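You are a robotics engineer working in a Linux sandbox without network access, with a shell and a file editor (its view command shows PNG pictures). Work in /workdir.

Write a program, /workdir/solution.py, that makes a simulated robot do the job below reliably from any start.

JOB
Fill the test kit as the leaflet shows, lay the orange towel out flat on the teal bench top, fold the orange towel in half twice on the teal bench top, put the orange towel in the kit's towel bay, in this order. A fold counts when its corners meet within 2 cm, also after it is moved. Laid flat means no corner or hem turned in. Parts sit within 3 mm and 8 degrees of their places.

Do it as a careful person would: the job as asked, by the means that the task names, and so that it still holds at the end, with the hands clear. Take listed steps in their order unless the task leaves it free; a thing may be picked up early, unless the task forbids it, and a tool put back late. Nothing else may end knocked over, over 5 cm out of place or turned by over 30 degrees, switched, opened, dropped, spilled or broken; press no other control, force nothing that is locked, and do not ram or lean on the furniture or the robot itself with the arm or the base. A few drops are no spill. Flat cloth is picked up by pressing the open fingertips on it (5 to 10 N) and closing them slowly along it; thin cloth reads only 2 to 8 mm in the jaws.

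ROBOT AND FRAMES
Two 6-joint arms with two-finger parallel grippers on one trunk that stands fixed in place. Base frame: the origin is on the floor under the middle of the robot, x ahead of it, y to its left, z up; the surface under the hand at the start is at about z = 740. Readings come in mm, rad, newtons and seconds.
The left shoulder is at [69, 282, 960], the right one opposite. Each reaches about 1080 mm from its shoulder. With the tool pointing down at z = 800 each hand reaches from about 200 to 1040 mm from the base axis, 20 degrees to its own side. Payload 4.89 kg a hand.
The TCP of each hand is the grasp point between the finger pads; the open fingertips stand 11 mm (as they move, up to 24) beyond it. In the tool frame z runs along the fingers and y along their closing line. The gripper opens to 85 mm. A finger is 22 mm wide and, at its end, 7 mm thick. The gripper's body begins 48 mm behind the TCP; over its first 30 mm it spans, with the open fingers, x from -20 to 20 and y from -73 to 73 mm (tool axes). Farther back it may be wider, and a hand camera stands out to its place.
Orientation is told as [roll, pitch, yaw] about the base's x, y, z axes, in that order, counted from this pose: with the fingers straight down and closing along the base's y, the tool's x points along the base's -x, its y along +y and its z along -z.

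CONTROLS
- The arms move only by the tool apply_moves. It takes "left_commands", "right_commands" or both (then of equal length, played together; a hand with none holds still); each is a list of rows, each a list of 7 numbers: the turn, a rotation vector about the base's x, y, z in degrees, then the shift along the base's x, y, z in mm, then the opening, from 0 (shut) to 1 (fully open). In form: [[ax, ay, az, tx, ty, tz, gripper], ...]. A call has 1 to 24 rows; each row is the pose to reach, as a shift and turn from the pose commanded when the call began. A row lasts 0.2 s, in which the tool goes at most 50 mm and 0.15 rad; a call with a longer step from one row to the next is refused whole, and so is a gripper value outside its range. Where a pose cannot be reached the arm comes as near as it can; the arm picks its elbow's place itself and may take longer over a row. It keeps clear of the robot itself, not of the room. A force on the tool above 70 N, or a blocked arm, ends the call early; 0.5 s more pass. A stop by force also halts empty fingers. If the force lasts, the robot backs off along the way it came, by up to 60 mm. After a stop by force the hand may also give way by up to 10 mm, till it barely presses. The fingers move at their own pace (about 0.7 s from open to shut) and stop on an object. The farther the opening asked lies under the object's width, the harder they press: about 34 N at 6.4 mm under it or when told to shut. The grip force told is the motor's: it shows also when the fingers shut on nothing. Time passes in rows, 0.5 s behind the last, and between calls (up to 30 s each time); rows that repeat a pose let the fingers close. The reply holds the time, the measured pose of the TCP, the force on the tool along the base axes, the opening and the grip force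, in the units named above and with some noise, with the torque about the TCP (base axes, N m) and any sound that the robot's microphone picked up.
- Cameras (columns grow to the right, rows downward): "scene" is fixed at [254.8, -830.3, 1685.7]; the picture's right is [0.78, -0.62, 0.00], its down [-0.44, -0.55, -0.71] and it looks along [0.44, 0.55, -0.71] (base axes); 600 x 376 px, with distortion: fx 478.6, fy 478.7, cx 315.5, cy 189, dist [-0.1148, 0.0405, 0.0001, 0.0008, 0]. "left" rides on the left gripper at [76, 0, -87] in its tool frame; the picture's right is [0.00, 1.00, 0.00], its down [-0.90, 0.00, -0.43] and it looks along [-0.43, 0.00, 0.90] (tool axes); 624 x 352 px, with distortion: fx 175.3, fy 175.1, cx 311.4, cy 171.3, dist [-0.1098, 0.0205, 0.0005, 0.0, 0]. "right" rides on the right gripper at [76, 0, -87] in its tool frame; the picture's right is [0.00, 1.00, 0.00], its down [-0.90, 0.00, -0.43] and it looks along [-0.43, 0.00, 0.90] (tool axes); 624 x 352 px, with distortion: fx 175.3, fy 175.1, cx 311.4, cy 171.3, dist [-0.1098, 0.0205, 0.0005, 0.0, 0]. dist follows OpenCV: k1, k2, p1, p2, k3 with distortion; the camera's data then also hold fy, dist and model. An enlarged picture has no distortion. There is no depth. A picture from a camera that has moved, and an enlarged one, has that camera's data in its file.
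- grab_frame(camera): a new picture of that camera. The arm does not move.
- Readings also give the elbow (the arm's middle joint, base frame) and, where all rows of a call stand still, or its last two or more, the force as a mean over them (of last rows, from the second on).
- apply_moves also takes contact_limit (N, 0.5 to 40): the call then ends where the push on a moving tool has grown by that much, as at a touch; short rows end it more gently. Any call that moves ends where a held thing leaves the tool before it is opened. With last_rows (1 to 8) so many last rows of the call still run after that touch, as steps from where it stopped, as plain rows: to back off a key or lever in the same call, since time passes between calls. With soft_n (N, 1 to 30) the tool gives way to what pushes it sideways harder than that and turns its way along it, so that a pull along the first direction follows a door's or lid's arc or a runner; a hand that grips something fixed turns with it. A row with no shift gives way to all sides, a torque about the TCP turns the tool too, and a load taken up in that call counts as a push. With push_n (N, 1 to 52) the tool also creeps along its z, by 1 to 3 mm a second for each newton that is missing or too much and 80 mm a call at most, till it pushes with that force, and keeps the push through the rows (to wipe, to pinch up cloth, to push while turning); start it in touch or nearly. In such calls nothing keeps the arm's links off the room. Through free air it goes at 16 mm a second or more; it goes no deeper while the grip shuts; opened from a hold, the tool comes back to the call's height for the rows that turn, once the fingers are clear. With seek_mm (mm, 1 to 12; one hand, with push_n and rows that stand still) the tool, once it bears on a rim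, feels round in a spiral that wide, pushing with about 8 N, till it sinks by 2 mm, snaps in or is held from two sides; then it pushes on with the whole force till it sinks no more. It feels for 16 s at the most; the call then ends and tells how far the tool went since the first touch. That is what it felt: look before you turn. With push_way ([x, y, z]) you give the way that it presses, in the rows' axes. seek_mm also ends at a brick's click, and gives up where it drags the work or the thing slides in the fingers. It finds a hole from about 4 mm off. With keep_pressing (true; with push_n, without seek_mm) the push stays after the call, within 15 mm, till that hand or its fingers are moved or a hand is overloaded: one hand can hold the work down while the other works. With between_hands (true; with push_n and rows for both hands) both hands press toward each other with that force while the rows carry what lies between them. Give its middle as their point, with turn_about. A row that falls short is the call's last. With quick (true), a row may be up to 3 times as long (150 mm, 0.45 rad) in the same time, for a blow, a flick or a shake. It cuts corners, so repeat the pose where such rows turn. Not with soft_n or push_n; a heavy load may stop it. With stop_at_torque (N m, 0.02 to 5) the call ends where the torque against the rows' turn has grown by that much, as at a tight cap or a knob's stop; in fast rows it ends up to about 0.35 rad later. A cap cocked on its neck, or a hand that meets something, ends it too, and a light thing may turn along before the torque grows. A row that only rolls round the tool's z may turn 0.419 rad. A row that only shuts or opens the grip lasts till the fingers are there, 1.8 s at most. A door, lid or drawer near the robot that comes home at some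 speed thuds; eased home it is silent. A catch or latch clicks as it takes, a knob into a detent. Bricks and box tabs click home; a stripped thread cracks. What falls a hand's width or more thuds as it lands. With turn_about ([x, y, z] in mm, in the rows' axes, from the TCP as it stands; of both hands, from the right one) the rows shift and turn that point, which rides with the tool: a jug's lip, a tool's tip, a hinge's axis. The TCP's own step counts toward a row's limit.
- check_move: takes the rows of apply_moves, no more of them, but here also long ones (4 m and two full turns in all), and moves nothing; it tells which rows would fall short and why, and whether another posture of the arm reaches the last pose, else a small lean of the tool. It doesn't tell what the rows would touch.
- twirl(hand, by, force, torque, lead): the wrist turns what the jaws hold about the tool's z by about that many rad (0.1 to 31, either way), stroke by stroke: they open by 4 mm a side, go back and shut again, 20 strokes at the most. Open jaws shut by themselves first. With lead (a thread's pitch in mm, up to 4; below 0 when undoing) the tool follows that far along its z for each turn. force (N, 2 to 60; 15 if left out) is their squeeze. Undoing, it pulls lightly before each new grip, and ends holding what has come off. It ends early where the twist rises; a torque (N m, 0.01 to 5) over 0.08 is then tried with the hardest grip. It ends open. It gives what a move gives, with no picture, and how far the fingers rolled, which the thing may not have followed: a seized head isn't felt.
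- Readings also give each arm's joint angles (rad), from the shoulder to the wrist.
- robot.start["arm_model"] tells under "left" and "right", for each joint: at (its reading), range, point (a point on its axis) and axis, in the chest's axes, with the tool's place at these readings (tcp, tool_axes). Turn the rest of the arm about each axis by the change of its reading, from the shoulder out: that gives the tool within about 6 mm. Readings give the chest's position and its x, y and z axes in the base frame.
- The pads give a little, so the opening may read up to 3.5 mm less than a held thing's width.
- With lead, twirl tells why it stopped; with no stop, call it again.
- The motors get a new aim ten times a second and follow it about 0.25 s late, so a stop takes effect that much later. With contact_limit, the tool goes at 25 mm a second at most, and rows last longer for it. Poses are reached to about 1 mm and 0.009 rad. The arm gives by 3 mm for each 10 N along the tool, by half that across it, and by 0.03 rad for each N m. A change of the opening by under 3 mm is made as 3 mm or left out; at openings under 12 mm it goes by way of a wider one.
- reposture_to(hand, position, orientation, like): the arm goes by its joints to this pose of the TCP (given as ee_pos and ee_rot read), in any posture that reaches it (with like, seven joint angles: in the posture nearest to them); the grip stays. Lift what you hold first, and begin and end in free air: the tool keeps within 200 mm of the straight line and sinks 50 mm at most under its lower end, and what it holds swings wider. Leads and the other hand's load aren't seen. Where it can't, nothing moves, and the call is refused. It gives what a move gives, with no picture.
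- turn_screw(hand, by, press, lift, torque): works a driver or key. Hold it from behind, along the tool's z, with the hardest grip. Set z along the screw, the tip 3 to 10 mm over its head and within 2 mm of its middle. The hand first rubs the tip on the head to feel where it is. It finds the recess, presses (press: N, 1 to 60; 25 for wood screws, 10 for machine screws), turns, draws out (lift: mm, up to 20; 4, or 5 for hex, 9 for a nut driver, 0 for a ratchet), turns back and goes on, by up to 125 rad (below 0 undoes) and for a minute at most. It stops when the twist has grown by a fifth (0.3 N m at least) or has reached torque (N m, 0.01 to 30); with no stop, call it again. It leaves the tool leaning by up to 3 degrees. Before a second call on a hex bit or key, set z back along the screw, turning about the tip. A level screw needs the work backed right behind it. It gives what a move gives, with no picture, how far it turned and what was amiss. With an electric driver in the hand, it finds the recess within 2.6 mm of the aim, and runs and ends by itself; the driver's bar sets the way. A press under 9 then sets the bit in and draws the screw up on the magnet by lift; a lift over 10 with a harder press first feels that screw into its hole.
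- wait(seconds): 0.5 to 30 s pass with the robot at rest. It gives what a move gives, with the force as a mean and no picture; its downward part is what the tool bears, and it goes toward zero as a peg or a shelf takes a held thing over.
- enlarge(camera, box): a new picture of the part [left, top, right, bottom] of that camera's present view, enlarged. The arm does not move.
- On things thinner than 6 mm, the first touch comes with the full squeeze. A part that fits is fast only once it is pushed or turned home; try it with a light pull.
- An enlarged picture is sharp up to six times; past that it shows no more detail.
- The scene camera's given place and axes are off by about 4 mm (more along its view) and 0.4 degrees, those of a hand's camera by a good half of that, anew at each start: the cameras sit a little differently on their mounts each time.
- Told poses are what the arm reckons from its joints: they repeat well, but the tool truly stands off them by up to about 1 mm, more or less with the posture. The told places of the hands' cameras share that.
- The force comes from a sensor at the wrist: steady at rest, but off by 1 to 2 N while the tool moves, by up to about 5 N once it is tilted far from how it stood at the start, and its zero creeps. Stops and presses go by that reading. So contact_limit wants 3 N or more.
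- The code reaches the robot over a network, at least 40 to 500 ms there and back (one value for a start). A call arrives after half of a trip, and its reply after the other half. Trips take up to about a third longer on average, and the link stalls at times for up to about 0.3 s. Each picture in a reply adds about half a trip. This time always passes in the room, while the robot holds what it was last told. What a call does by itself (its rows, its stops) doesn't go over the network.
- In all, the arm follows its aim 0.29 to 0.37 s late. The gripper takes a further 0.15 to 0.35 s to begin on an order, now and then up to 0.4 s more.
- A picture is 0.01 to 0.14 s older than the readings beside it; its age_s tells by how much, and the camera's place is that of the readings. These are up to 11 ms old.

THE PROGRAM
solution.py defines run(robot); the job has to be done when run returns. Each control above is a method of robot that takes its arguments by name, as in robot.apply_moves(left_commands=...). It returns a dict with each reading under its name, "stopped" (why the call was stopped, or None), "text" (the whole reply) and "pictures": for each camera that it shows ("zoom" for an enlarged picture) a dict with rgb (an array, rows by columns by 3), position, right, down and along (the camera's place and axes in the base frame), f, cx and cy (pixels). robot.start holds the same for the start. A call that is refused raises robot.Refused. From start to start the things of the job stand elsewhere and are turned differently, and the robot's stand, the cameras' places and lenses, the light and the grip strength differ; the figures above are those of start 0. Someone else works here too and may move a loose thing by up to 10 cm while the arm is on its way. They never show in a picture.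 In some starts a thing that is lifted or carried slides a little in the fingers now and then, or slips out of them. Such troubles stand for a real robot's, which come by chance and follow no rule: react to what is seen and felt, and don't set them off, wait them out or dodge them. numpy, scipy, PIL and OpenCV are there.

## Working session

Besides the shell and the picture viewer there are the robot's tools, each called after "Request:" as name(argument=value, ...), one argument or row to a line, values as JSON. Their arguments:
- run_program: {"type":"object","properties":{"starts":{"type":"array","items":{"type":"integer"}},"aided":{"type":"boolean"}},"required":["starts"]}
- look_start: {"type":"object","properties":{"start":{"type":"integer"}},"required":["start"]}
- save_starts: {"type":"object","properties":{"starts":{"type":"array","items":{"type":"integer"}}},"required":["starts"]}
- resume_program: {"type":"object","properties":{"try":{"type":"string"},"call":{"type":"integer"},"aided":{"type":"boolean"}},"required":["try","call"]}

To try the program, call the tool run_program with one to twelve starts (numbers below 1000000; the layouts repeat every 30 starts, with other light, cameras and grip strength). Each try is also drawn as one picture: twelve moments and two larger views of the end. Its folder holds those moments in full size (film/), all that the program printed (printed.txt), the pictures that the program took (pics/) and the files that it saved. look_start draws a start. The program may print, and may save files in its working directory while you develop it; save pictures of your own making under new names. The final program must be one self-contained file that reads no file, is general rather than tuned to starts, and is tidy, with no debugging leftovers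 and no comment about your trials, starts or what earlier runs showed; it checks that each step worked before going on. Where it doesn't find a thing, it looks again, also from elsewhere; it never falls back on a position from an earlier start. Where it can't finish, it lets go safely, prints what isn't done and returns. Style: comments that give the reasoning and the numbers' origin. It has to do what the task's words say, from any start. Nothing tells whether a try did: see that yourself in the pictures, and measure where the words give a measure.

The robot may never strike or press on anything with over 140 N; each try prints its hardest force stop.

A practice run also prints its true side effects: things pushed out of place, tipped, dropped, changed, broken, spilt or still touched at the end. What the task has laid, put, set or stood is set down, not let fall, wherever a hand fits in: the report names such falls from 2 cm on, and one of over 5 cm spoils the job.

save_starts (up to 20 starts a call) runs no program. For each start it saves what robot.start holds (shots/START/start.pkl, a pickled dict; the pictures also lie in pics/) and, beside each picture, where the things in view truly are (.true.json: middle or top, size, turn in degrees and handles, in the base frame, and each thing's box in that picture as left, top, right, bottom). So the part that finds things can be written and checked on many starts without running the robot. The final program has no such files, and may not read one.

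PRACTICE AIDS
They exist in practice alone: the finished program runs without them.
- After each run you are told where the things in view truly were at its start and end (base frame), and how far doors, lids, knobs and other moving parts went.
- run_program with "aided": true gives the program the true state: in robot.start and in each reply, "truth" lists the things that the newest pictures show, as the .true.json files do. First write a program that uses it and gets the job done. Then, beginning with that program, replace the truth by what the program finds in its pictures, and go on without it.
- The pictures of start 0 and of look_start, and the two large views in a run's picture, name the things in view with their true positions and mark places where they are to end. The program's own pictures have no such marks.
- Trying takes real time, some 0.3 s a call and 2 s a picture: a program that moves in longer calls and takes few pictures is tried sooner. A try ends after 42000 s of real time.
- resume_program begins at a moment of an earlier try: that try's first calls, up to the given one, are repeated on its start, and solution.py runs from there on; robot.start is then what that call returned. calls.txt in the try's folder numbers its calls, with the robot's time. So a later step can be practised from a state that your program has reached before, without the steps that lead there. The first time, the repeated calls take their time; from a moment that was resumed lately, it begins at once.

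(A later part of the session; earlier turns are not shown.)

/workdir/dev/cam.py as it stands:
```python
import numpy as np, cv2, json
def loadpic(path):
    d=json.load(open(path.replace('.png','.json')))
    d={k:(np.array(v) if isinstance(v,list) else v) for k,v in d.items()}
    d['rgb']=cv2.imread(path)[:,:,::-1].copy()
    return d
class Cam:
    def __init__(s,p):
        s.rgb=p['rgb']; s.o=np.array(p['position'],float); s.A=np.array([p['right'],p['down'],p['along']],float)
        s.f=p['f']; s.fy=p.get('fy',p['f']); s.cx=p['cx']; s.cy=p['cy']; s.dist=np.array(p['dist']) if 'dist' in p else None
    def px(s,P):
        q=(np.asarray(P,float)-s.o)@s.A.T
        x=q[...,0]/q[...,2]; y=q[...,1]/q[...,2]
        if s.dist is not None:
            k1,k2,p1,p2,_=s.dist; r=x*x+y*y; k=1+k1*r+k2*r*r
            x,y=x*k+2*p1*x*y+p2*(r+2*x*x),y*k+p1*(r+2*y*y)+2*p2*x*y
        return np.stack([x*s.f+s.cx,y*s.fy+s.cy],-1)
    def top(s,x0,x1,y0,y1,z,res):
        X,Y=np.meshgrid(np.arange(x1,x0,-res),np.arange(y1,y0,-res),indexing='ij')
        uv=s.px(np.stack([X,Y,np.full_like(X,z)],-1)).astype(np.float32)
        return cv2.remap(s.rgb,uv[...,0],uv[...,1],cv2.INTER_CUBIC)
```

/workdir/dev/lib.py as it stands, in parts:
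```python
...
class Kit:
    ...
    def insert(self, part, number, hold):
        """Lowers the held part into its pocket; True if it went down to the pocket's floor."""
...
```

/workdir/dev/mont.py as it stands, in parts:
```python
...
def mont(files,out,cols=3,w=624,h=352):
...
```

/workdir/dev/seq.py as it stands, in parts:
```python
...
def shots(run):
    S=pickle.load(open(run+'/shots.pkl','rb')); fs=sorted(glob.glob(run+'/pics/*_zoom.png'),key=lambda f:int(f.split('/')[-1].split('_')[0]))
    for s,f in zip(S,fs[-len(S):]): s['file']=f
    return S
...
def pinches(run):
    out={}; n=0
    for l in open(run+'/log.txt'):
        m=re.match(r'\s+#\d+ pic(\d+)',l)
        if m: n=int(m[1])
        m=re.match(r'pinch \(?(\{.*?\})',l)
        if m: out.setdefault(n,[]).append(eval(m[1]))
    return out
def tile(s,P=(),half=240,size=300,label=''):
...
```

```bash
cd /workdir && cat dev/sq.py dev/seq.py && python3 dev/sq.py 7 270 runs/017_start33 runs/017_start36 runs/017_start37 runs/017_start41
```

```text
"""python3 dev/sq.py COLS SIZE runs... : observe shots up to the first fold, one row a run"""
import sys; sys.path.insert(0,'/workdir/dev')
from seq import *
cols,size=int(sys.argv[1]),int(sys.argv[2]); ims=[]
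for run in sys.argv[3:]:
    S=shots(run); P=pinches(run); row=[]
    end=min([i for i,s in enumerate(S) if s['tag']=='close']+[len(S)+1])
    idx=[i for i,s in enumerate(S) if s['tag']=='observe' and i<end-1 and (i+1>=len(S) or S[i+1]['tag']!='observe' or i in P)]
    for i,j in zip(idx,idx[1:]+[idx[-1]+1]):
        row.append(tile(S[i],sum([P.get(k,[]) for k in range(i,j)],[])[:1],half=205,size=size,label=run.split('start')[-1]+f' p{i}'))
    while len(row)%cols: row.append(np.zeros((size,size,3),np.uint8))
    ims+=row
mont(ims,'/workdir/out/a.png',cols,size,size)
import sys,glob,pickle,re; sys.path.insert(0,'/workdir/dev')
from cam import loadpic; from lib import *; from mont import mont
def shots(run):
    S=pickle.load(open(run+'/shots.pkl','rb')); fs=sorted(glob.glob(run+'/pics/*_zoom.png'),key=lambda f:int(f.split('/')[-1].split('_')[0]))
    for s,f in zip(S,fs[-len(S):]): s['file']=f
    return S
def view(s):
    p=loadpic(s['file']); b=p['rgb'][coloured(p['rgb'],'teal')>0]
    return View(p,s['mount'],TEAL/np.median(b[::7],axis=0) if len(b)>20000 else 1.0)
def corners(s):
    t=[t for t in s['truth'] if t['name']=='orange towel']; return np.array(t[0]['own_corners'],float) if t else None
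def pinches(run):
    out={}; n=0
    for l in open(run+'/log.txt'):
        m=re.match(r'\s+#\d+ pic(\d+)',l)
        if m: n=int(m[1])
        m=re.match(r'pinch \(?(\{.*?\})',l)
        if m: out.setdefault(n,[]).append(eval(m[1]))
    return out
def tile(s,P=(),half=240,size=300,label=''):
    v=view(s); C=corners(s); sh=find_towel(v)
    c=(sh.outline.min(0)+sh.outline.max(0))/2 if sh else v.place[:2]
    pl=Plan(v,c-half,c+half,742,2*half/size); im=np.ascontiguousarray(pl.rgb[::-1,:,::-1])
    px=lambda p:(int(pl.cell(p)[0]),int(im.shape[0]-1-pl.cell(p)[1]))
    if C is not None:
        for k,p in enumerate(C): cv2.circle(im,px(p),2,(255,0,0),-1); cv2.putText(im,str(k),px(p),0,0.45,(255,255,255),1)
    for d in P:
        for h,p in d.items(): cv2.circle(im,px(np.array(p)),5,(0,255,255) if h=='left' else (0,255,0),1)
    cv2.putText(im,label,(2,12),0,0.4,(0,255,255),1)
    return im
if __name__=='__main__':
    cols=int(sys.argv[1]); ims=[]
    for run in sys.argv[2:]:
        S=shots(run); P=pinches(run); row=[]
        idx=[i for i,s in enumerate(S) if s['tag']=='observe' or (i==len(S)-1 and s['tag']=='')]
        for i,j in zip(idx,idx[1:]+[len(S)]):
            row.append(tile(S[i],sum([P.get(k,[]) for k in range(i,j)],[]),label=run.split('start')[-1]+f' p{i}'))
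        while len(row)%cols: row.append(np.zeros((300,300,3),np.uint8))
        ims+=row
    mont(ims,'/workdir/out/a.png',cols,300,300)
```

```bash
cd /workdir && cat src/10_motion.py src/20_vision.py
```

```text
import cv2
import numpy as np
from scipy import ndimage
from scipy.optimize import least_squares
from scipy.spatial.transform import Rotation

HANDS = ("left", "right")
BENCH = 740.0                          # height of the bench top
FULL_OPENING = 85.0
TOOL_DOWN = np.diag([-1.0, 1.0, -1.0])  # tool axes at roll = pitch = yaw = 0
UP = np.array([0.0, 0.0, 1.0])


class Unfinished(Exception):
    """A step could not be brought about; the text says which."""


def facing(yaw=0.0, pitch=0.0, roll=0.0):
    """Tool axes for angles in degrees."""
    return Rotation.from_euler("xyz", [roll, pitch, yaw], degrees=True).as_matrix() @ TOOL_DOWN


def heading(angle):
    return np.array([np.cos(np.radians(angle)), np.sin(np.radians(angle))])


def angle_of(vector):
    return float(np.degrees(np.arctan2(vector[1], vector[0])))


def wrapped(angle, period=360.0):
    return (angle + period / 2) % period - period / 2


def turned(points, angle):
    c, s = heading(angle)
    return np.asarray(points, float) @ np.array([[c, s], [-s, c]])


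def unit(vector):
    return vector / max(np.linalg.norm(vector), 1e-9)


def at(xy, z):
    """Ground-plan points lifted to a height."""
    xy = np.asarray(xy, float)[..., :2]
    return np.concatenate([xy, np.broadcast_to(z, xy.shape[:-1])[..., None]], -1)


def tip_length(opening):
    """How far the fingertips stand beyond the TCP: they swing on 57 mm links, 24 mm out when shut."""
    return np.sqrt(57.15 ** 2 - (opening / 2 - 5) ** 2) - 32.9


class Arms:
    """Moves in absolute poses. A goal is (position, axes, opening in mm); None keeps a value."""

    def __init__(self, robot):
        self.robot = robot
        self.reply = robot.start
        self.aim = {h: (self.position(h), self.axes(h)) for h in HANDS}
        self.opening = {h: 0.0 if self.reply[h + "_grip_force"] > 5 else min(self.width(h), FULL_OPENING)
                        for h in HANDS}

    def position(self, hand):
        return np.array(self.reply[hand + "_ee_pos"], float)

    def axes(self, hand):
        return Rotation.from_euler("xyz", self.reply[hand + "_ee_rot"]).as_matrix() @ TOOL_DOWN

    def yaw(self, hand):
        return angle_of(self.aim[hand][1][:, 1]) - 90.0

    def width(self, hand):
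        return self.reply[hand + "_grip_width"]

    def force(self, hand):
        return np.array(self.reply.get(hand + "_mean force", self.reply[hand + "_force"]), float)

    def move(self, step=48.0, options=None, **goals):
        """Goes through the goals in straight lines, the hands in step. Returns why it stopped, or None."""
        goals = {h: g if isinstance(g, list) else [g] for h, g in goals.items()}
        now = {h: (*self.aim[h], self.opening[h]) for h in goals}
        paths = {h: [] for h in goals}
        for leg in zip(*goals.values()):
            ends = {h: tuple(old if new is None else new for old, new in zip(now[h], goal))
                    for h, goal in zip(goals, leg)}
            shifts = {h: np.asarray(ends[h][0], float) - now[h][0] for h in goals}
            turns = {h: Rotation.from_matrix(ends[h][1] @ now[h][1].T).as_rotvec() for h in goals}
            count = 1
            for h in goals:
                if min(abs(now[h][1][2, 2]), abs(ends[h][1][2, 2])) > 0.7:
                    # The wrist cannot pass through a half turn, so it must turn by way of yaw 0.
                    a, b = (wrapped(angle_of(pose[1][:, 1]) - 90.0) for pose in (now[h], ends[h]))
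                    if abs(b - a) > 175 and turns[h][2] * (b - a) < 0:
                        turns[h] -= 2 * np.pi * unit(turns[h])
                # A row may turn 0.15 rad, or 0.419 rad when it does nothing but roll.
                rolls = not shifts[h].any() and np.linalg.norm(np.cross(turns[h], now[h][1][:, 2])) < 1e-4
                count = max(count, int(np.ceil(np.linalg.norm(shifts[h]) / step)),
                            int(np.ceil(np.linalg.norm(turns[h]) / (0.36 if rolls else 0.145))))
            for h in goals:
                paths[h] += [(now[h][0] + shifts[h] * part,
                              Rotation.from_rotvec(turns[h] * part).as_matrix() @ now[h][1], ends[h][2])
                             for part in np.arange(1, count + 1) / count]
                now[h] = paths[h][-1]
        return self.play(paths, options or {})

    def play(self, paths, options):
        length = len(next(iter(paths.values())))
        for first in range(0, length, 24):
            commands = {}
            for h, path in paths.items():
                position, axes = self.aim[h]
                commands[h + "_commands"] = [
                    [*Rotation.from_matrix(a @ axes.T).as_rotvec(degrees=True).tolist(), *(p - position).tolist(),
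                     float(np.clip(opening / FULL_OPENING, 0, 1))] for p, a, opening in path[first:first + 24]]
            self.reply = self.robot.apply_moves(**commands, **options)
            stopped = self.reply["stopped"]
            for h, path in paths.items():
                position, axes, self.opening[h] = path[first:first + 24][-1]
                # Stops, presses and rows that fall short leave the aim where the tool is.
                miss = np.linalg.norm(self.position(h) - position)
                if stopped or "push_n" in options or miss > 3:
                    position, axes = self.position(h), self.axes(h)
                self.aim[h] = (position, axes)
                if miss > 12 and "push_n" not in options:
                    stopped = stopped or "out of reach"
            if stopped:
                return stopped
        return None

    def grip(self, **openings):
        return self.move(**{h: (None, None, opening) for h, opening in openings.items()})

    def above(self, hand, height):
        """The point at that height straight over the hand, or its own place if that is higher."""
        position = self.aim[hand][0]
        return at(position, max(height, position[2]))


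# ---------------------------------------------------------------- cameras

TEAL = np.array([78.0, 130.0, 128.0])   # the bench colour that every picture is balanced to
WIDE = [112, 0, 512, 226]               # boxes to enlarge: all of the view above the fingers,
MIDDLE = [162, 20, 462, 190]            # the stretch straight under the camera,
CLOSE = [207, 100, 417, 218]            # and the stretch under the fingers


class View:
    """One picture with its geometry. mount is the camera's error: shift (mm) and turn (rad) in its own axes."""

    def __init__(self, picture, mount, gain=1.0):
        self.rgb = np.clip(picture["rgb"] * gain, 0, 255).astype(np.uint8)
        self.told_place = np.array(picture["position"], float)
        self.told_axes = np.array([picture["right"], picture["down"], picture["along"]], float)
        self.focal = picture["f"]
        self.centre = np.array([picture["cx"], picture["cy"]], float)
        self.remount(mount)

    def remount(self, mount):
        self.place = self.told_place + mount[:3] @ self.told_axes
        self.axes = Rotation.from_rotvec(mount[3:]).as_matrix() @ self.told_axes

    def pixels(self, points):
        local = (np.asarray(points, float) - self.place) @ self.axes.T
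        return local[..., :2] / np.maximum(local[..., 2:], 1e-3) * self.focal + self.centre

    def rays(self, pixels):
        return at((np.asarray(pixels, float) - self.centre) / self.focal, 1.0) @ self.axes

    def on_plane(self, pixels, z):
        rays = self.rays(pixels)
        return (self.place + rays * ((z - self.place[2]) / rays[..., 2])[..., None])[..., :2]

    def shows(self, points, margin=2):
        pixels = self.pixels(points)
        return ((pixels > margin) & (pixels < np.array(self.rgb.shape[1::-1]) - 1 - margin)).all(-1)

    def sample(self, field, points):
        pixels = self.pixels(points)
        return ndimage.map_coordinates(field, [pixels[..., 1], pixels[..., 0]], order=1, mode="nearest")


class Plan:
    """A view redrawn to scale on a level plane: columns run along x, rows along y."""

    def __init__(self, view, low, high, z, grain):
        self.low, self.grain, self.z = np.asarray(low, float), grain, z
        grid = at(np.stack(np.meshgrid(np.arange(low[0], high[0], grain), np.arange(low[1], high[1], grain)), -1), z)
        pixels = view.pixels(grid).astype(np.float32)
        self.seen = view.shows(grid, 0)
        self.rgb = cv2.remap(view.rgb, pixels[..., 0], pixels[..., 1], cv2.INTER_LINEAR)

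    def point(self, cell):
        return self.low + np.asarray(cell, float) * self.grain

    def cell(self, point):
        return (np.asarray(point, float)[..., :2] - self.low) / self.grain

    def disc(self, diameter):
        size = int(diameter / self.grain) | 1
        return cv2.getStructuringElement(cv2.MORPH_ELLIPSE, (size, size))

    def sample(self, field, points):
        cells = self.cell(points)
        return ndimage.map_coordinates(field, [cells[..., 1], cells[..., 0]], order=1, mode="nearest")


# Hue (OpenCV's 0..180), least saturation and least brightness. Measured hues: orange 11, brass 21,
# yellow 28, teal 90; the limits lie half way between neighbours.
COLOURS = {"teal": (76, 104, 58, 25), "orange": (3, 16, 95, 35), "brass": (17, 24, 75, 60),
           "yellow": (25, 37, 100, 100)}


def coloured(rgb, name):
    low, high, saturation, brightness = COLOURS[name]
    return cv2.inRange(cv2.cvtColor(rgb, cv2.COLOR_RGB2HSV), (low, saturation, brightness), (high, 255, 255)) // 255


def warmth(rgb):
    """Red minus blue: high on brass, yellow and orange, about zero on grey, negative on the bench."""
    return rgb[..., 0].astype(np.float32) - rgb[..., 2]


def whiteness(rgb):
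    return rgb.min(-1).astype(np.float32)


def circle(radius, count=48):
    return radius * heading(np.arange(count) * 360.0 / count).T


def rim_pixels(view, field, centre, radius, z, span):
    """Where the field rises most steeply, going outward across an expected circle."""
    radii = radius + np.linspace(-span, span, 41)
    points = at(centre + circle(1.0)[:, None] * radii[:, None], z)
    points = points[view.shows(points).all(1)]
    slope = ndimage.gaussian_filter1d(view.sample(field, points), max(1.0, 8.0 / span), axis=1, order=1)
    return view.pixels(points[np.arange(len(points)), slope.argmax(1)])


def fit_circle(view, field, centre, radius, z, spans, keep=None):
    """Centre of a level circle of known size, and the share of its rim that agrees."""
    share = 0.0
    for span in spans:
        points = view.on_plane(rim_pixels(view, field, centre, radius, z, span), z)
        if keep is not None:
            points = points[keep(points - centre)]
        if len(points) < 12:
            return centre, 0.0
        fit = least_squares(lambda c: np.linalg.norm(points - c, axis=1) - radius, centre, loss="cauchy", f_scale=0.4)
        centre, share = fit.x, float(np.mean(np.abs(fit.fun) < 0.8))
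    return centre, share


class Eyes:
    """The hand cameras, each with its own colour balance and mount error."""

    def __init__(self, robot):
        self.robot = robot
        self.mount = {h: np.zeros(6) for h in HANDS}
        self.gain = {h: np.ones(3) for h in HANDS}

    def look(self, hand, box):
        picture = self.robot.enlarge(camera=hand, box=box)["pictures"]["zoom"]
        bench = picture["rgb"][coloured(picture["rgb"], "teal") > 0]
        if len(bench) > 0.25 * picture["rgb"][..., 0].size:
            self.gain[hand] = TEAL / np.median(bench[::7], axis=0)
        return View(picture, self.mount[hand], self.gain[hand])
```

View /workdir/out/a.png

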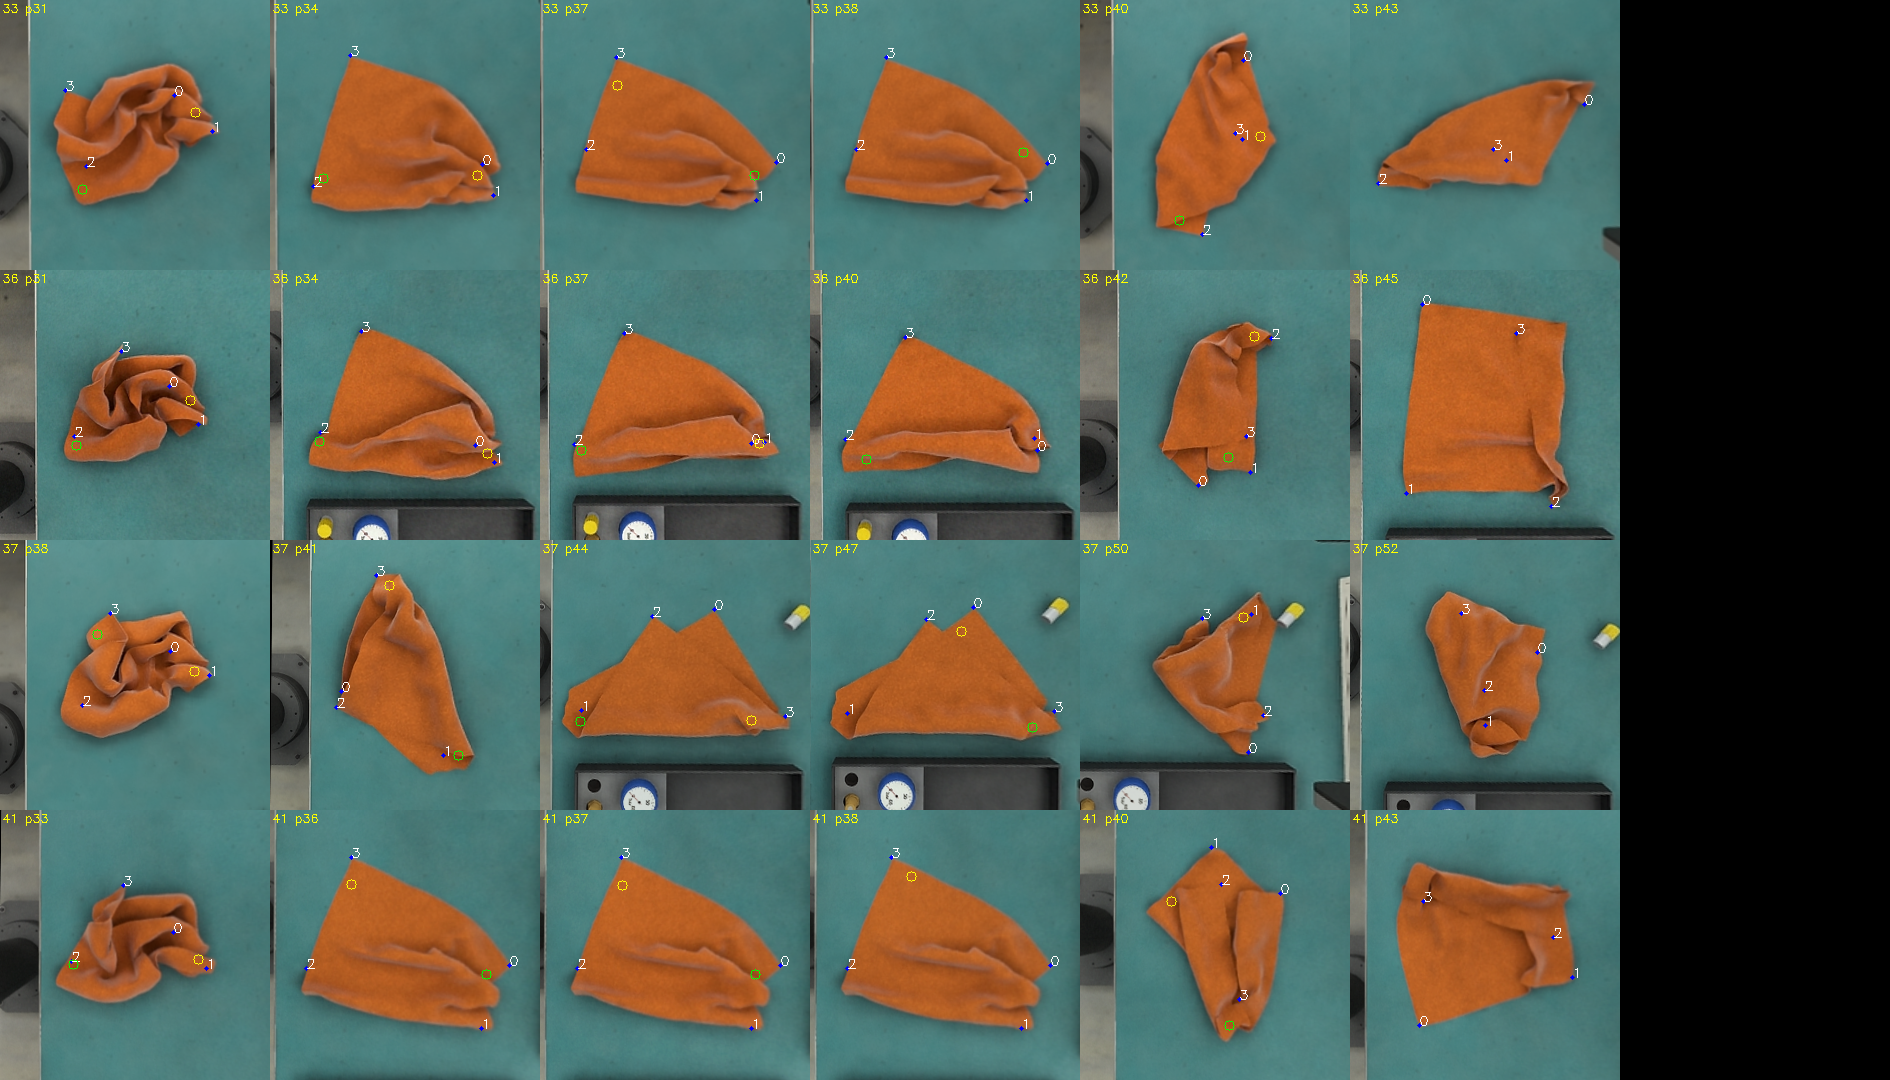

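```bash
cd /workdir && awk '/pic36 /,/pic39 /' runs/017_start41/log.txt | cut -c1-330; echo; awk '/pic37 /,/pic39 /' runs/017_start33/log.txt | cut -c1-330
```

```text
  #144 pic36 right [[612, -108, 741], [569, -204, 745], [304, -113, 741], [371, 56, 741]] open 0.6 top 774.0
observe -> Shape
share 0.577 sides [271. 143. 295. 237.] blunt [11.8 17.3  6.6 14.4] ragged 21.2 front 256 [([293.0, -149.0], 79, 4.1), ([373.0, 54.0], 92, 1.1), ([612.0, -108.0], 99, 1.8), ([595.0, -160.0], 125, 1.3), ([582.0, -202.0], 64, 7.4)]
spread ({'left': [372.0, 14.0], 'right': [576.0, -121.7]}, 56, {'left': 10.56, 'right': -12.56}, {'left': 50.0, 'right': 50.0}) [0.6, 0.8] 
pinch ({'left': [372.0, 14.0], 'right': [576.0, -121.7]}, 56, {'left': 10.56, 'right': -12.56}, {'left': 50.0, 'right': 50.0}) 
  #145 t231.9 r1081 n23 L[377.4, 101.3, 865.2] F[-0.1, 0.5, 0.0] w50.4 R[576.3, -194.0, 853.8] F[0.0, 0.6, 0.0] w50.0  left hand out of reach, approached as far as the arm can: row 21 (row 21: joint 6 at its end (1 is at the shoulder); short by 20.0 mm and 0.157 rad)
pinch -> False
observe 
  #146 t236.9 r1096 n21 L[449.4, 329.9, 1049.8] F[-0.3, -0.3, 0.1] w85.2 R[465.1, -91.6, 1080.6] F[0.8, 0.0, -0.5] w85.2  
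  #147 pic37 right [[612, -108, 741], [569, -204, 745], [304, -113, 741], [371, 56, 741]] open 0.6 top 774.0
observe -> Shape
share 0.575 sides [273. 141. 292. 236.] blunt [11.8 18.1  5.8 14.5] ragged 21.3 front 256 [([291.0, -148.0], 77, 5.8), ([373.0, 55.0], 90, 1.8), ([613.0, -109.0], 95, 2.6), ([594.0, -161.0], 120, 1.5), ([582.0, -202.0], 67, 6.5)]
spread ({'left': [372.2, 14.0], 'right': [575.4, -121.4]}, 56, {'left': 11.16, 'right': -15.53}, {'left': 50.0, 'right': 50.0}) [0.6, 0.8] 
pinch ({'left': [372.2, 14.0], 'right': [575.4, -121.4]}, 56, {'left': 11.16, 'right': -15.53}, {'left': 50.0, 'right': 50.0}) 
  #148 t242.1 r1113 n23 L[376.9, 102.2, 865.3] F[-0.4, 0.2, 0.4] w50.4 R[570.0, -188.3, 866.1] F[0.2, 0.4, 0.3] w50.0  left hand out of reach, approached as far as the arm can: row 20 (row 20: joint 6 at its end (1 is at the shoulder); short by 3.0 mm and 0.017 rad)
pinch -> False
observe 
  #149 t247.1 r1127 n21 L[450.3, 330.2, 1049.9] F[-0.4, -0.2, 0.5] w85.2 R[464.3, -91.5, 1079.9] F[0.5, -0.1, -1.0] w85.2  
  #150 pic38 right [[612, -108, 741], [569, -204, 745], [304, -113, 741], [371, 56, 741]] open 0.6 top 774.0
observe -> Shape
share 0.573 sides [273. 141. 293. 236.] blunt [11.5 18.4  5.7 14.5] ragged 21.2 front 258 [([292.0, -149.0], 75, 5.9), ([373.0, 54.0], 92, 1.2), ([612.0, -110.0], 96, 2.7), ([596.0, -154.0], 125, 1.4), ([595.0, -160.0], 120, 2.0), ([583.0, -201.0], 65, 7.2)]
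drag Shape Tip 
pinch ({'left': [402.0, 26.4]}, -21, {'left': 0.0}, {'left': 50.0}) 
  #151 t250.8 r1140 n12 L[401.9, 25.7, 853.8] F[-0.1, 0.4, 0.6] w50.4 R[449.3, -424.7, 1050.0] F[0.5, 0.6, -0.4] w85.2  
  #152 t251.9 r1146 n2 L[402.0, 26.4, 767.9] F[-0.1, 0.4, 0.7] w50.4  
  #153 t260.7 r1242 n9 push_n=8 L[402.5, 26.6, 765.4] F[-1.5, 1.1, 10.0] w2.0  
  #154 t261.9 r1256 n2 L[401.5, 26.2, 780.9] F[-0.2, 0.0, -0.1] w2.0  
pinch -> True
  #155 t263.6 r1278 n5 L[401.9, 27.7, 983.7] F[0.0, 0.0, -0.1] w2.0 R[449.3, -460.6, 1050.0] F[0.4, 0.7, -0.3] w85.2  
  #156 t268.8 r1352 n22 L[439.9, -114.9, 801.6] F[-0.5, 0.2, 0.4] w2.0  
set_down ({'left': [402.0, 26.4]}, -21, {'left': 0.0}, {'left': 50.0}) [439.7, -130.0] -90.0 1.0 
  #157 t270.4 r1380 n4 L[440.2, -112.3, 769.7] F[-1.0, -0.4, 4.8] w2.0  
  #158 pic39 right [[491, 74, 743], [407, 137, 741], [422, 82, 742], [452, -89, 752]] open 0.38 top 768.0

  #151 pic37 right [[760, -79, 741], [729, -136, 741], [471, -58, 741], [516, 81, 742]] open 0.52 top 781.0
observe -> Shape
share 0.503 sides [303. 117. 252. 238.] blunt [21.9 24.9  1.8 11.1] ragged 19.7 front 405 [([453.0, -122.0], 93, 2.7), ([516.0, 79.0], 91, 1.7), ([759.0, -80.0], 102, 1.9), ([724.0, -134.0], 121, 0.7)]
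spread ({'left': [517.8, 38.5], 'right': [726.1, -97.8]}, 57, {'left': 13.38, 'right': -4.53}, {'left': 50.0, 'right': 50.0}) [0.5, 0.8] 
pinch ({'left': [517.8, 38.5], 'right': [726.1, -97.8]}, 57, {'left': 13.38, 'right': -4.53}, {'left': 50.0, 'right': 50.0}) 
  #152 t290.2 r1848 n24 L[516.7, 117.0, 859.3] F[-0.4, 0.1, 0.5] w50.0 R[726.7, -169.2, 853.0] F[0.5, -0.7, 0.1] w50.5  left hand out of reach, approached as far as the arm can: row 22 (row 22: joint 6 at its end (1 is at the shoulder); short by 8.0 mm and 0.07 rad)
pinch -> False
observe 
  #153 t295.6 r1865 n22 L[449.8, 330.4, 1049.4] F[0.0, -0.1, 0.5] w84.8 R[609.5, -52.4, 1080.2] F[1.4, -0.7, -1.2] w85.2  
  #154 pic38 right [[760, -79, 741], [729, -136, 741], [471, -58, 741], [516, 81, 742]] open 0.52 top 781.0
observe -> Shape
share 0.499 sides [302. 115. 253. 236.] blunt [21.2 25.   2.6 11. ] ragged 19.8 front 406 [([452.0, -120.0], 93, 2.8), ([516.0, 78.0], 90, 1.3), ([758.0, -80.0], 101, 2.0), ([724.0, -135.0], 113, 0.3)]
drag Shape Tip 
pinch ({'right': [724.9, -62.8]}, -50, {'right': 0.0}, {'right': 50.0}) 
  #155 t298.5 r1876 n9 L[450.1, 387.8, 1049.6] F[0.1, -0.3, 0.3] w84.8 R[724.4, -62.7, 853.9] F[1.1, -0.7, -0.3] w50.5  
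  #156 t299.7 r1881 n2 R[724.8, -62.6, 768.2] F[1.8, -0.3, -0.5] w50.5  
  #157 t310.1 r1997 n9 push_n=8 R[725.1, -62.2, 766.2] F[1.4, -0.4, 8.2] w2.5  
  #158 t311.3 r2012 n2 R[723.8, -63.7, 779.3] F[1.5, -0.4, -0.9] w2.5  
pinch -> True
  #159 t313.1 r2035 n5 L[449.6, 610.5, 1049.9] F[-0.4, 0.1, 0.2] w84.8 R[724.9, -62.7, 984.0] F[0.6, 0.6, -1.3] w2.5  
  #160 t317.4 r2088 n17 R[587.6, 265.7, 801.9] F[1.0, -0.2, -1.0] w2.5  
set_down ({'right': [724.9, -62.8]}, -50, {'right': 0.0}, {'right': 50.0}) [587.6, 280.0] -90.0 -1.0 
  #161 t319.0 r2107 n4 R[587.9, 262.0, 769.0] F[0.4, -0.1, 1.9] w2.5  
  #162 pic39 right [[606, 244, 742], [600, 137, 741], [544, -9, 742], [590, 146, 741]] open 0.4 top 764.0
```

```bash
cd /workdir && cat > dev/sf.py <<'E'
"""python3 dev/sf.py SIZE runs... : observe shots from the last flat state on"""
import sys; sys.path.insert(0,'/workdir/dev')
from seq import *
size=int(sys.argv[1]); ims=[]; cols=8
for run in sys.argv[2:]:
    S=shots(run); P=pinches(run); row=[]
    end=min([i for i,s in enumerate(S) if s['tag']=='close']+[len(S)+1])
    idx=[i for i,s in enumerate(S) if s['tag']=='observe' and (i+1>=len(S) or S[i+1]['tag']!='observe' or i in P)]
    first=max(i for i in idx if i<end-1); idx=[i for i in idx if i>=first][:4]
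    for i,j in zip(idx,idx[1:]+[idx[-1]+1]):
        row.append(tile(S[i],sum([P.get(k,[]) for k in range(i,j)],[])[:1],half=175,size=size,label=run.split('start')[-1]+f' p{i}'))
    while len(row)%4: row.append(np.zeros((size,size,3),np.uint8))
    ims+=row
mont(ims,'/workdir/out/a.png',cols,size,size)
E
python3 dev/sf.py 245 runs/017_start3{1,2,4,5,8,9} runs/017_start40 runs/017_start30; for s in 31 32 34 35 38 39 40; do echo == $s; grep -m1 variant runs/017_start$s/log.txt; awk '/^second_fold [A-Z]/,/^second_fold ->/' runs/017_start$s/log.txt | grep -E 'push_n|pic|^pinch \(' | cut -c1-230; done
```

```text
== 31
variant 9 (18, 0, 22) 7 lean 25 wipe 10 fold 50.0 54.0 stow (45, 70.0)
pinch ({'left': [488.3, 116.3], 'right': [488.9, 0.2]}, 0, {'left': 0.0, 'right': 0.0}, {'left': 54.0, 'right': 54.0}) 4.0 
  #176 t301.9 r1932 n9 push_n=8 L[488.3, 115.9, 766.5] F[-1.2, -1.5, 7.5] w2.4 R[489.4, 0.9, 766.1] F[-1.2, 1.1, 8.9] w5.5  
  #179 pic44 right [[631, 81, 741], [611, 76, 741], [616, 131, 772], [636, 121, 768]] open 0.1 top 916.0
  #181 pic45 right [[538, 82, 741], [510, 61, 741], [479, 145, 741], [501, 124, 741]] open 0.29 top 772.0
== 32
variant 2 (10, 18, 14) 4 lean 0 wipe 40 fold 50.0 70.0 stow (37.5, 54.0)
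pinch ({'left': [538.5, 91.1], 'right': [537.9, -24.8]}, 0, {'left': 0.0, 'right': 0.0}, {'left': 70.0, 'right': 70.0}) 4.0 
  #206 t362.0 r2502 n12 push_n=8 L[539.6, 91.2, 769.1] F[-0.1, -0.4, 8.5] w8.8 R[538.3, -24.6, 765.6] F[1.1, 1.3, 5.9] w3.2  
  #209 pic49 right [[687, 114, 764], [686, 107, 758], [679, 105, 758], [679, 112, 785]] open 0.09 top 909.0
  #211 pic50 right [[549, 112, 746], [549, 108, 743], [547, 104, 741], [501, 130, 745]] open 0.25 top 772.0
== 34
variant 8 (10, 18, 14) 7 lean 0 wipe 40 fold 50.0 54.0 stow (37.5, 54.0)
pinch ({'left': [432.7, 88.4], 'right': [439.5, -28.4]}, 3, {'left': 0.0, 'right': 0.0}, {'left': 54.0, 'right': 54.0}) 4.0 
  #201 t423.5 r2935 n9 push_n=8 L[433.7, 88.4, 766.9] F[0.3, -0.1, 7.5] w7.2 R[439.5, -27.9, 766.0] F[-0.4, -1.0, 7.7] w1.9  
  #204 pic49 right [[578, 90, 765], [571, 87, 769], [547, 53, 741], [563, 91, 766]] open 0.1 top 915.0
  #206 pic50 right [[442, 100, 741], [430, 98, 741], [467, 60, 741], [416, 104, 741]] open 0.26 top 772.0
== 35
variant 0 (18, 0, 22) 4 lean 0 wipe 40 fold 50.0 54.0 stow (37.5, 54.0)
pinch ({'left': [587.6, 128.4], 'right': [587.7, 12.4]}, 0, {'left': 0.0, 'right': 0.0}, {'left': 54.0, 'right': 54.0}) 4.0 
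  #213 t405.1 r3001 n9 push_n=8 L[587.5, 128.2, 767.4] F[-1.2, 0.3, 7.7] w7.7 R[588.3, 12.7, 766.2] F[-0.2, 1.8, 8.6] w3.5  
  #216 pic52 right [[739, 142, 770], [739, 139, 762], [725, 136, 764], [718, 142, 770]] open 0.08 top 917.0
  #218 pic53 right [[599, 144, 746], [604, 141, 744], [597, 138, 742], [585, 144, 741]] open 0.24 top 772.0
== 38
variant 9 (18, 0, 22) 7 lean 25 wipe 10 fold 50.0 54.0 stow (45, 70.0)
pinch ({'left': [586.7, 133.1], 'right': [586.4, 17.7]}, 0, {'left': 0.0, 'right': 0.0}, {'left': 54.0, 'right': 54.0}) 4.0 
  #203 t452.9 r3332 n9 push_n=8 L[587.3, 132.2, 766.5] F[1.3, -0.8, 8.6] w2.3 R[586.9, 19.8, 766.1] F[-1.3, 0.9, 8.0] w5.2  
  #206 pic51 right [[714, 99, 741], [713, 143, 771], [742, 140, 769], [757, -2, 741]] open 0.13 top 917.0
  #208 pic52 right [[623, 83, 741], [581, 149, 741], [601, 146, 741], [651, 24, 741]] open 0.32 top 771.0
== 39
variant 3 (18, 0, 22) 4 lean 25 wipe 10 fold 50.0 70.0 stow (45, 70.0)
pinch ({'left': [585.9, 128.3], 'right': [585.8, 10.5]}, 0, {'left': 0.0, 'right': 0.0}, {'left': 70.0, 'right': 70.0}) 4.0 
  #200 t391.6 r2777 n12 push_n=8 L[586.3, 127.8, 766.4] F[0.4, 0.0, 8.9] w7.2 R[587.4, 11.2, 765.5] F[0.1, 0.5, 8.4] w2.7  
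  #203 pic49 right [[733, 143, 759], [733, 136, 754], [712, 135, 756], [708, 140, 763]] open 0.08 top 909.0
  #205 pic50 right [[601, 138, 744], [602, 134, 742], [598, 134, 741], [584, 142, 741]] open 0.24 top 774.0
== 40
variant 9 (18, 0, 22) 7 lean 25 wipe 10 fold 50.0 54.0 stow (45, 70.0)
pinch ({'left': [587.0, 133.9], 'right': [587.7, 16.6]}, 0, {'left': 0.0, 'right': 0.0}, {'left': 54.0, 'right': 54.0}) 4.0 
  #199 t410.7 r2903 n9 push_n=8 L[587.9, 133.2, 766.6] F[-1.7, 0.3, 9.7] w2.4 R[588.1, 17.6, 766.0] F[0.0, 0.8, 7.5] w5.3  
  #202 pic49 right [[740, 146, 768], [769, 62, 741], [692, 74, 741], [709, 145, 769]] open 0.11 top 917.0
  #204 pic50 right [[601, 148, 741], [645, 54, 741], [576, 81, 741], [585, 156, 741]] open 0.29 top 776.0
```

View /workdir/out/a.png

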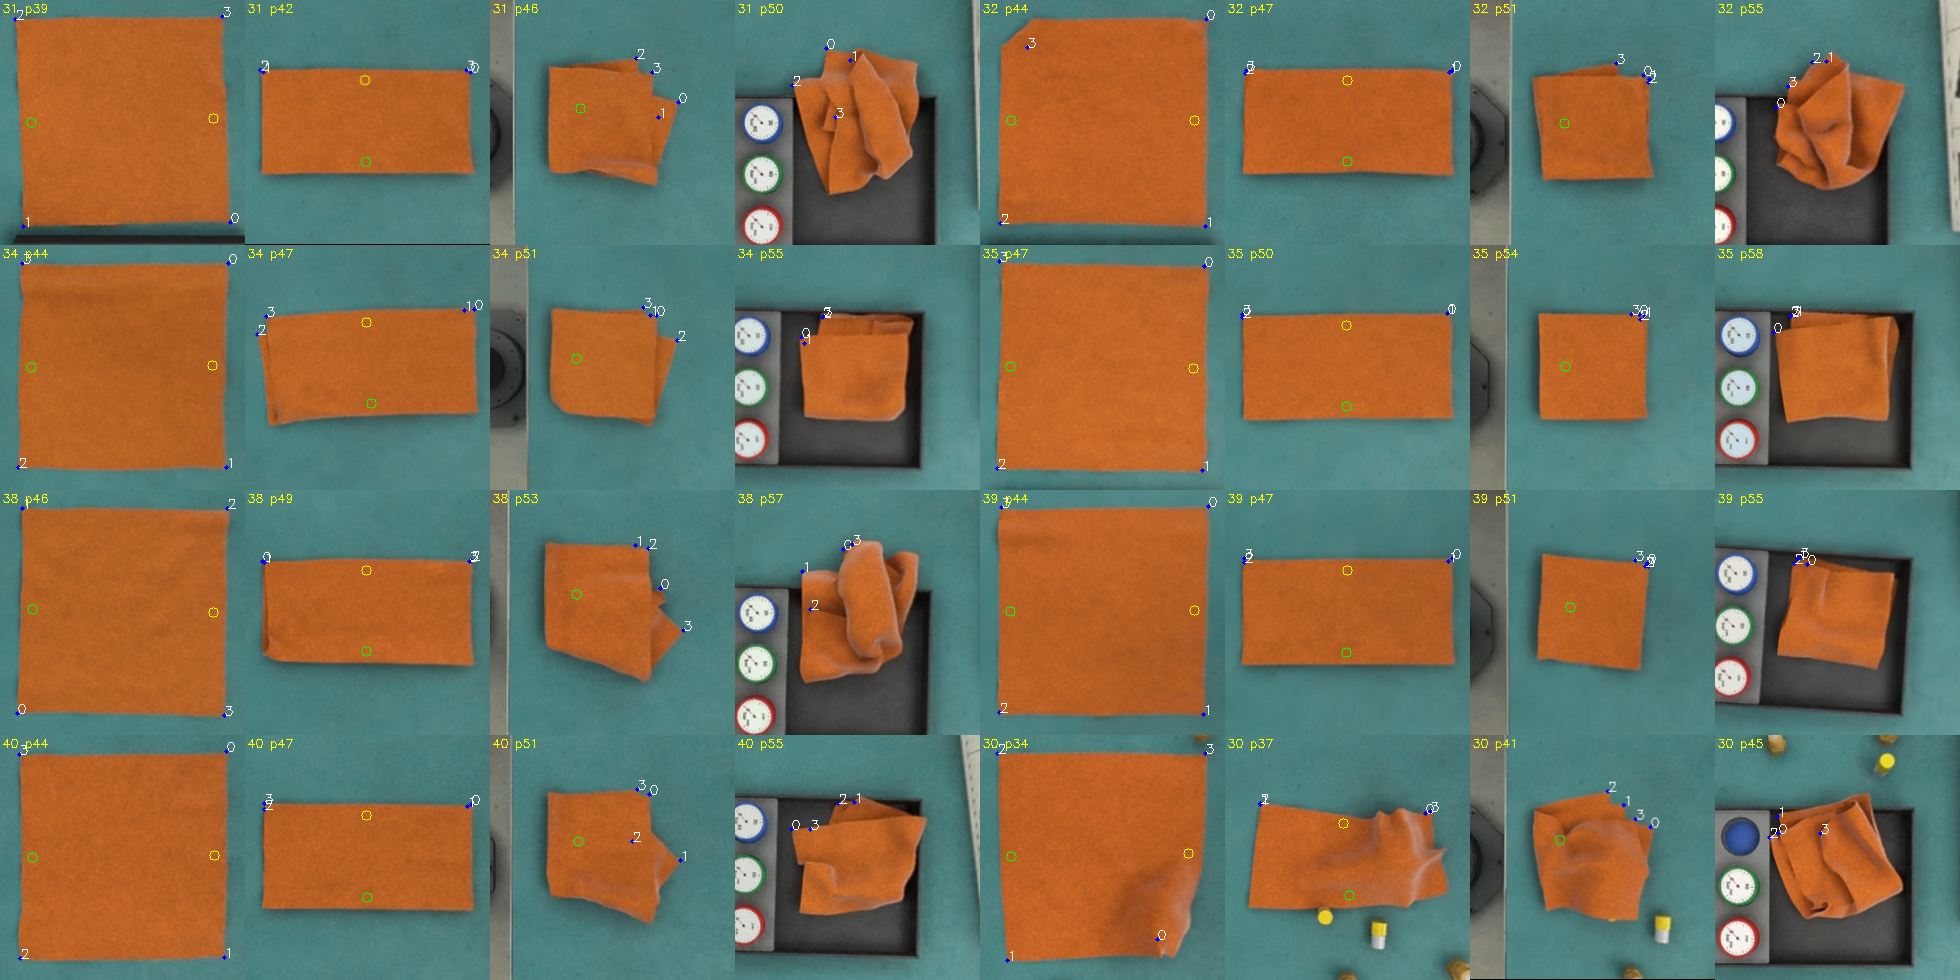

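```bash
cd /workdir && for s in 35 39 34 32; do echo == $s; awk '/^stow [A-Z]/,0' runs/017_start$s/log.txt | grep -E '#|^pinch \(' | cut -c1-170; done; cat > dev/pk.py <<'E'
import sys; sys.path.insert(0,'/workdir/dev')
from seq import *
ims=[]
for a in sys.argv[2:]:
    run,ps=a.split(':'); S=shots(run)
    for p in ps.split(','):
        im=cv2.imread(S[int(p)]['file']); cv2.putText(im,run.split('start')[-1]+' p'+p+' '+S[int(p)]['tag'],(4,16),0,0.55,(0,255,255),1); ims.append(im)
mont(ims,'/workdir/out/a.png',int(sys.argv[1]),480,320)
E
python3 dev/pk.py 4 runs/017_start35:52,53,56,57 runs/017_start39:49,50,53,54 runs/017_start35:55,59 runs/017_start39:52,56
```

```text
== 35
pinch ({'right': [489.2, 71.9]}, -180, {'right': 0.0}, {'right': 54.0}) 8.0 
  #224 t425.3 r3210 n14 L[449.3, 521.6, 1050.7] F[-0.1, -0.5, 0.0] w84.8 R[488.9, 72.1, 854.8] F[0.5, 0.6, 0.7] w54.4  
  #225 t426.4 r3215 n2 R[489.2, 71.9, 772.8] F[0.0, -0.1, 1.1] w54.4  
  #226 t435.3 r3349 n9 push_n=8 R[489.6, 72.7, 768.9] F[-1.2, 1.3, 8.7] w0.0  
  #227 t436.4 r3364 n2 R[488.5, 70.7, 786.5] F[0.6, 0.8, 0.2] w0.0 stopped in row 2 (right hand): the held thing left the tool; the commanded pose is now the measured one
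  #228 t438.1 r3369 n1 R[488.5, 70.7, 786.5] F[0.6, 0.8, 0.4] w65.9  
  #229 t439.0 r3372 n1 R[489.4, 71.9, 770.4] F[-0.1, 0.8, 0.6] w66.4  
  #230 t449.4 r3546 n11 push_n=8 R[489.5, 72.1, 767.7] F[-0.8, 1.4, 8.6] w7.7  
  #231 t451.1 r3576 n2 R[489.0, 71.4, 786.4] F[0.2, 0.7, 0.1] w3.2  
  #232 t453.0 r3603 n6 R[449.2, 71.9, 909.3] F[0.5, 0.1, 0.0] w3.2  
  #233 pic56 right [[458, 153, 784], [460, 133, 747], [432, 134, 750], [424, 133, 741]] open 0.09 top 905.0
  #234 t458.3 r3683 n22 R[672.5, -290.9, 805.7] F[0.0, 1.0, 0.5] w3.2  
  #235 t460.0 r3714 n5 R[673.1, -287.4, 777.2] F[0.1, -0.4, 6.0] w3.5  
  #236 pic57 right [[582, -209, 746], [611, -195, 774], [603, -194, 763], [606, -194, 765]] open 0.22 top 778.0
  #237 t462.3 r3758 n7 push_n=4 R[671.3, -341.7, 776.1] F[0.1, 1.0, 0.2] w64.0  
  #238 t463.6 r3763 n3 R[670.9, -341.8, 839.2] F[0.7, 0.3, 0.1] w64.0  
  #239 t466.0 r3771 n8 L[449.1, 329.7, 1050.7] F[0.0, 0.3, 0.2] w84.8 R[687.7, -299.6, 1080.0] F[0.6, 0.6, 0.7] w85.1  
  #240 pic58 right [[583, -218, 745], [614, -194, 768], [607, -195, 760], [609, -194, 761]] open 0.28 top 768.0
  #241 pic59 right [[583, -218, 745], [614, -194, 768], [607, -195, 760], [609, -194, 761]] open 0.28 top 768.0
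== 39
pinch ({'right': [492.9, 74.9]}, -184, {'right': 0.0}, {'right': 70.0}) 8.0 
  #211 t411.4 r2977 n15 L[450.5, 524.5, 1050.0] F[-0.7, 0.9, 0.2] w85.1 R[493.4, 75.0, 853.8] F[0.1, -0.1, 0.1] w70.3  
  #212 t412.5 r2983 n2 R[493.5, 75.1, 769.1] F[0.2, -0.1, 0.1] w70.3  
  #213 t416.8 r3052 n12 push_n=8 R[494.0, 75.4, 767.7] F[0.2, -0.6, 8.7] w7.2  
  #214 t417.9 r3075 n2 R[492.5, 74.8, 786.3] F[0.2, -0.3, -0.6] w7.2  
  #215 t419.7 r3112 n5 R[452.9, 77.3, 893.9] F[0.3, -0.3, -0.6] w7.2  
  #216 pic53 right [[482, 133, 794], [478, 126, 769], [459, 130, 767], [446, 120, 756]] open 0.1 top 907.0
  #217 t425.4 r3223 n24 R[675.5, -363.7, 818.7] F[0.1, -0.3, -0.3] w6.8  
  #218 t426.2 r3241 n1 R[674.4, -380.2, 806.6] F[0.1, 0.1, -0.7] w6.8  
  #219 t427.7 r3272 n4 R[674.6, -377.2, 777.6] F[-0.1, -1.0, 2.5] w6.8  
  #220 pic54 right [[638, -299, 758], [621, -301, 758], [615, -307, 754], [625, -298, 759]] open 0.17 top 790.0
  #221 t430.0 r3315 n7 push_n=4 R[671.5, -431.3, 775.6] F[-0.3, 0.1, -0.5] w63.8  
  #222 t431.3 r3320 n3 R[671.1, -431.5, 839.4] F[0.3, -0.4, -0.5] w63.8  
  #223 t433.6 r3327 n8 L[450.8, 329.6, 1049.9] F[-0.3, 1.0, 1.0] w85.1 R[687.2, -404.3, 1080.2] F[0.5, 0.0, -0.3] w85.1  
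  #224 pic55 right [[638, -308, 750], [625, -301, 747], [619, -307, 746], [628, -298, 745]] open 0.24 top 770.0
  #225 pic56 right [[638, -308, 750], [625, -301, 747], [619, -307, 746], [628, -298, 745]] open 0.24 top 770.0
== 34
pinch ({'right': [323.2, 29.8]}, -182, {'right': 0.0}, {'right': 54.0}) 8.0 
  #212 t444.7 r3137 n15 L[450.6, 479.7, 1049.9] F[-0.9, 0.0, 0.2] w84.7 R[322.8, 29.2, 851.7] F[0.8, -0.3, 1.2] w54.3  
  #213 t445.9 r3143 n2 R[323.3, 29.8, 770.7] F[1.0, -0.5, 1.4] w54.3  
  #214 t450.8 r3205 n9 push_n=8 R[323.1, 30.1, 767.9] F[0.7, 0.4, 7.5] w6.5  
  #215 t452.0 r3223 n2 R[322.8, 28.5, 787.7] F[0.9, -0.2, 1.0] w6.5  
  #216 t454.0 r3255 n6 R[283.1, 30.4, 906.5] F[0.4, 0.7, 0.5] w6.5  
  #217 pic53 right [[302, 87, 788], [285, 78, 784], [290, 50, 743], [297, 56, 741]] open 0.1 top 917.0
  #218 t459.7 r3342 n23 R[522.5, -341.3, 806.2] F[0.5, -0.3, 1.0] w6.1  
  #219 t462.1 r3388 n8 R[522.6, -346.4, 777.1] F[0.0, 0.2, 1.8] w5.7  
  #220 pic54 right [[453, -259, 745], [458, -268, 745], [480, -249, 766], [481, -248, 783]] open 0.2 top 796.0
  #221 t464.6 r3427 n7 push_n=7 R[520.9, -392.7, 775.1] F[0.1, -0.3, 2.5] w63.5  
  #222 t466.0 r3433 n3 R[520.6, -392.9, 838.7] F[1.2, 0.7, 1.4] w63.8  
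  #223 t468.4 r3440 n8 L[450.9, 329.9, 1050.5] F[-0.8, 0.9, 0.4] w84.7 R[536.9, -349.5, 1080.2] F[-0.4, -0.4, 1.3] w85.1  
  #224 pic55 right [[452, -278, 745], [457, -287, 745], [482, -249, 759], [484, -248, 774]] open 0.24 top 790.0
  #225 pic56 right [[452, -278, 745], [457, -287, 745], [482, -249, 759], [484, -248, 774]] open 0.24 top 790.0
== 32
pinch ({'right': [428.9, 45.7]}, -173, {'right': 0.0}, {'right': 54.0}) 8.0 
  #217 t380.4 r2692 n13 L[450.0, 495.1, 1050.5] F[-0.2, 0.4, -0.2] w84.8 R[429.1, 45.6, 853.9] F[0.6, 0.3, 0.1] w54.4  
  #218 t381.4 r2698 n2 R[429.1, 45.5, 772.8] F[0.8, 0.0, 0.6] w54.4  
  #219 t384.9 r2749 n9 push_n=8 R[429.6, 45.9, 766.8] F[0.4, 0.5, 8.6] w1.6  
  #220 t386.0 r2763 n2 R[428.0, 45.5, 786.5] F[0.5, 0.1, -0.2] w1.6  
  #221 t387.9 r2786 n6 R[389.2, 40.5, 910.0] F[0.5, 0.3, -0.8] w1.6  
  #222 pic53 right [[412, 61, 757], [441, 44, 746], [441, 43, 741], [382, 55, 741]] open 0.13 top 906.0
  #223 t393.2 r2851 n23 R[621.4, -337.0, 806.2] F[0.2, 0.5, -0.4] w1.6  
  #224 t395.5 r2883 n8 R[621.4, -341.4, 773.9] F[0.6, 0.2, -0.2] w1.6  
  #225 pic54 right [[578, -231, 773], [645, -175, 749], [628, -171, 741], [590, -207, 758]] open 0.25 top 798.0
  #226 t397.7 r2911 n7 push_n=4 R[621.0, -387.6, 771.2] F[0.0, 0.8, -0.1] w64.4  
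  #227 t398.9 r2920 n3 R[620.8, -387.7, 839.2] F[0.8, 0.3, -0.4] w64.4  
  #228 t401.2 r2925 n8 L[449.9, 329.5, 1050.3] F[0.0, 0.7, 0.2] w84.8 R[636.2, -344.5, 1080.5] F[0.4, 0.1, -0.5] w85.1  
  #229 pic55 right [[569, -249, 762], [640, -184, 776], [621, -185, 741], [586, -220, 772]] open 0.26 top 803.0
  #230 pic56 right [[569, -249, 762], [640, -184, 776], [621, -185, 741], [586, -220, 772]] open 0.26 top 803.0
```

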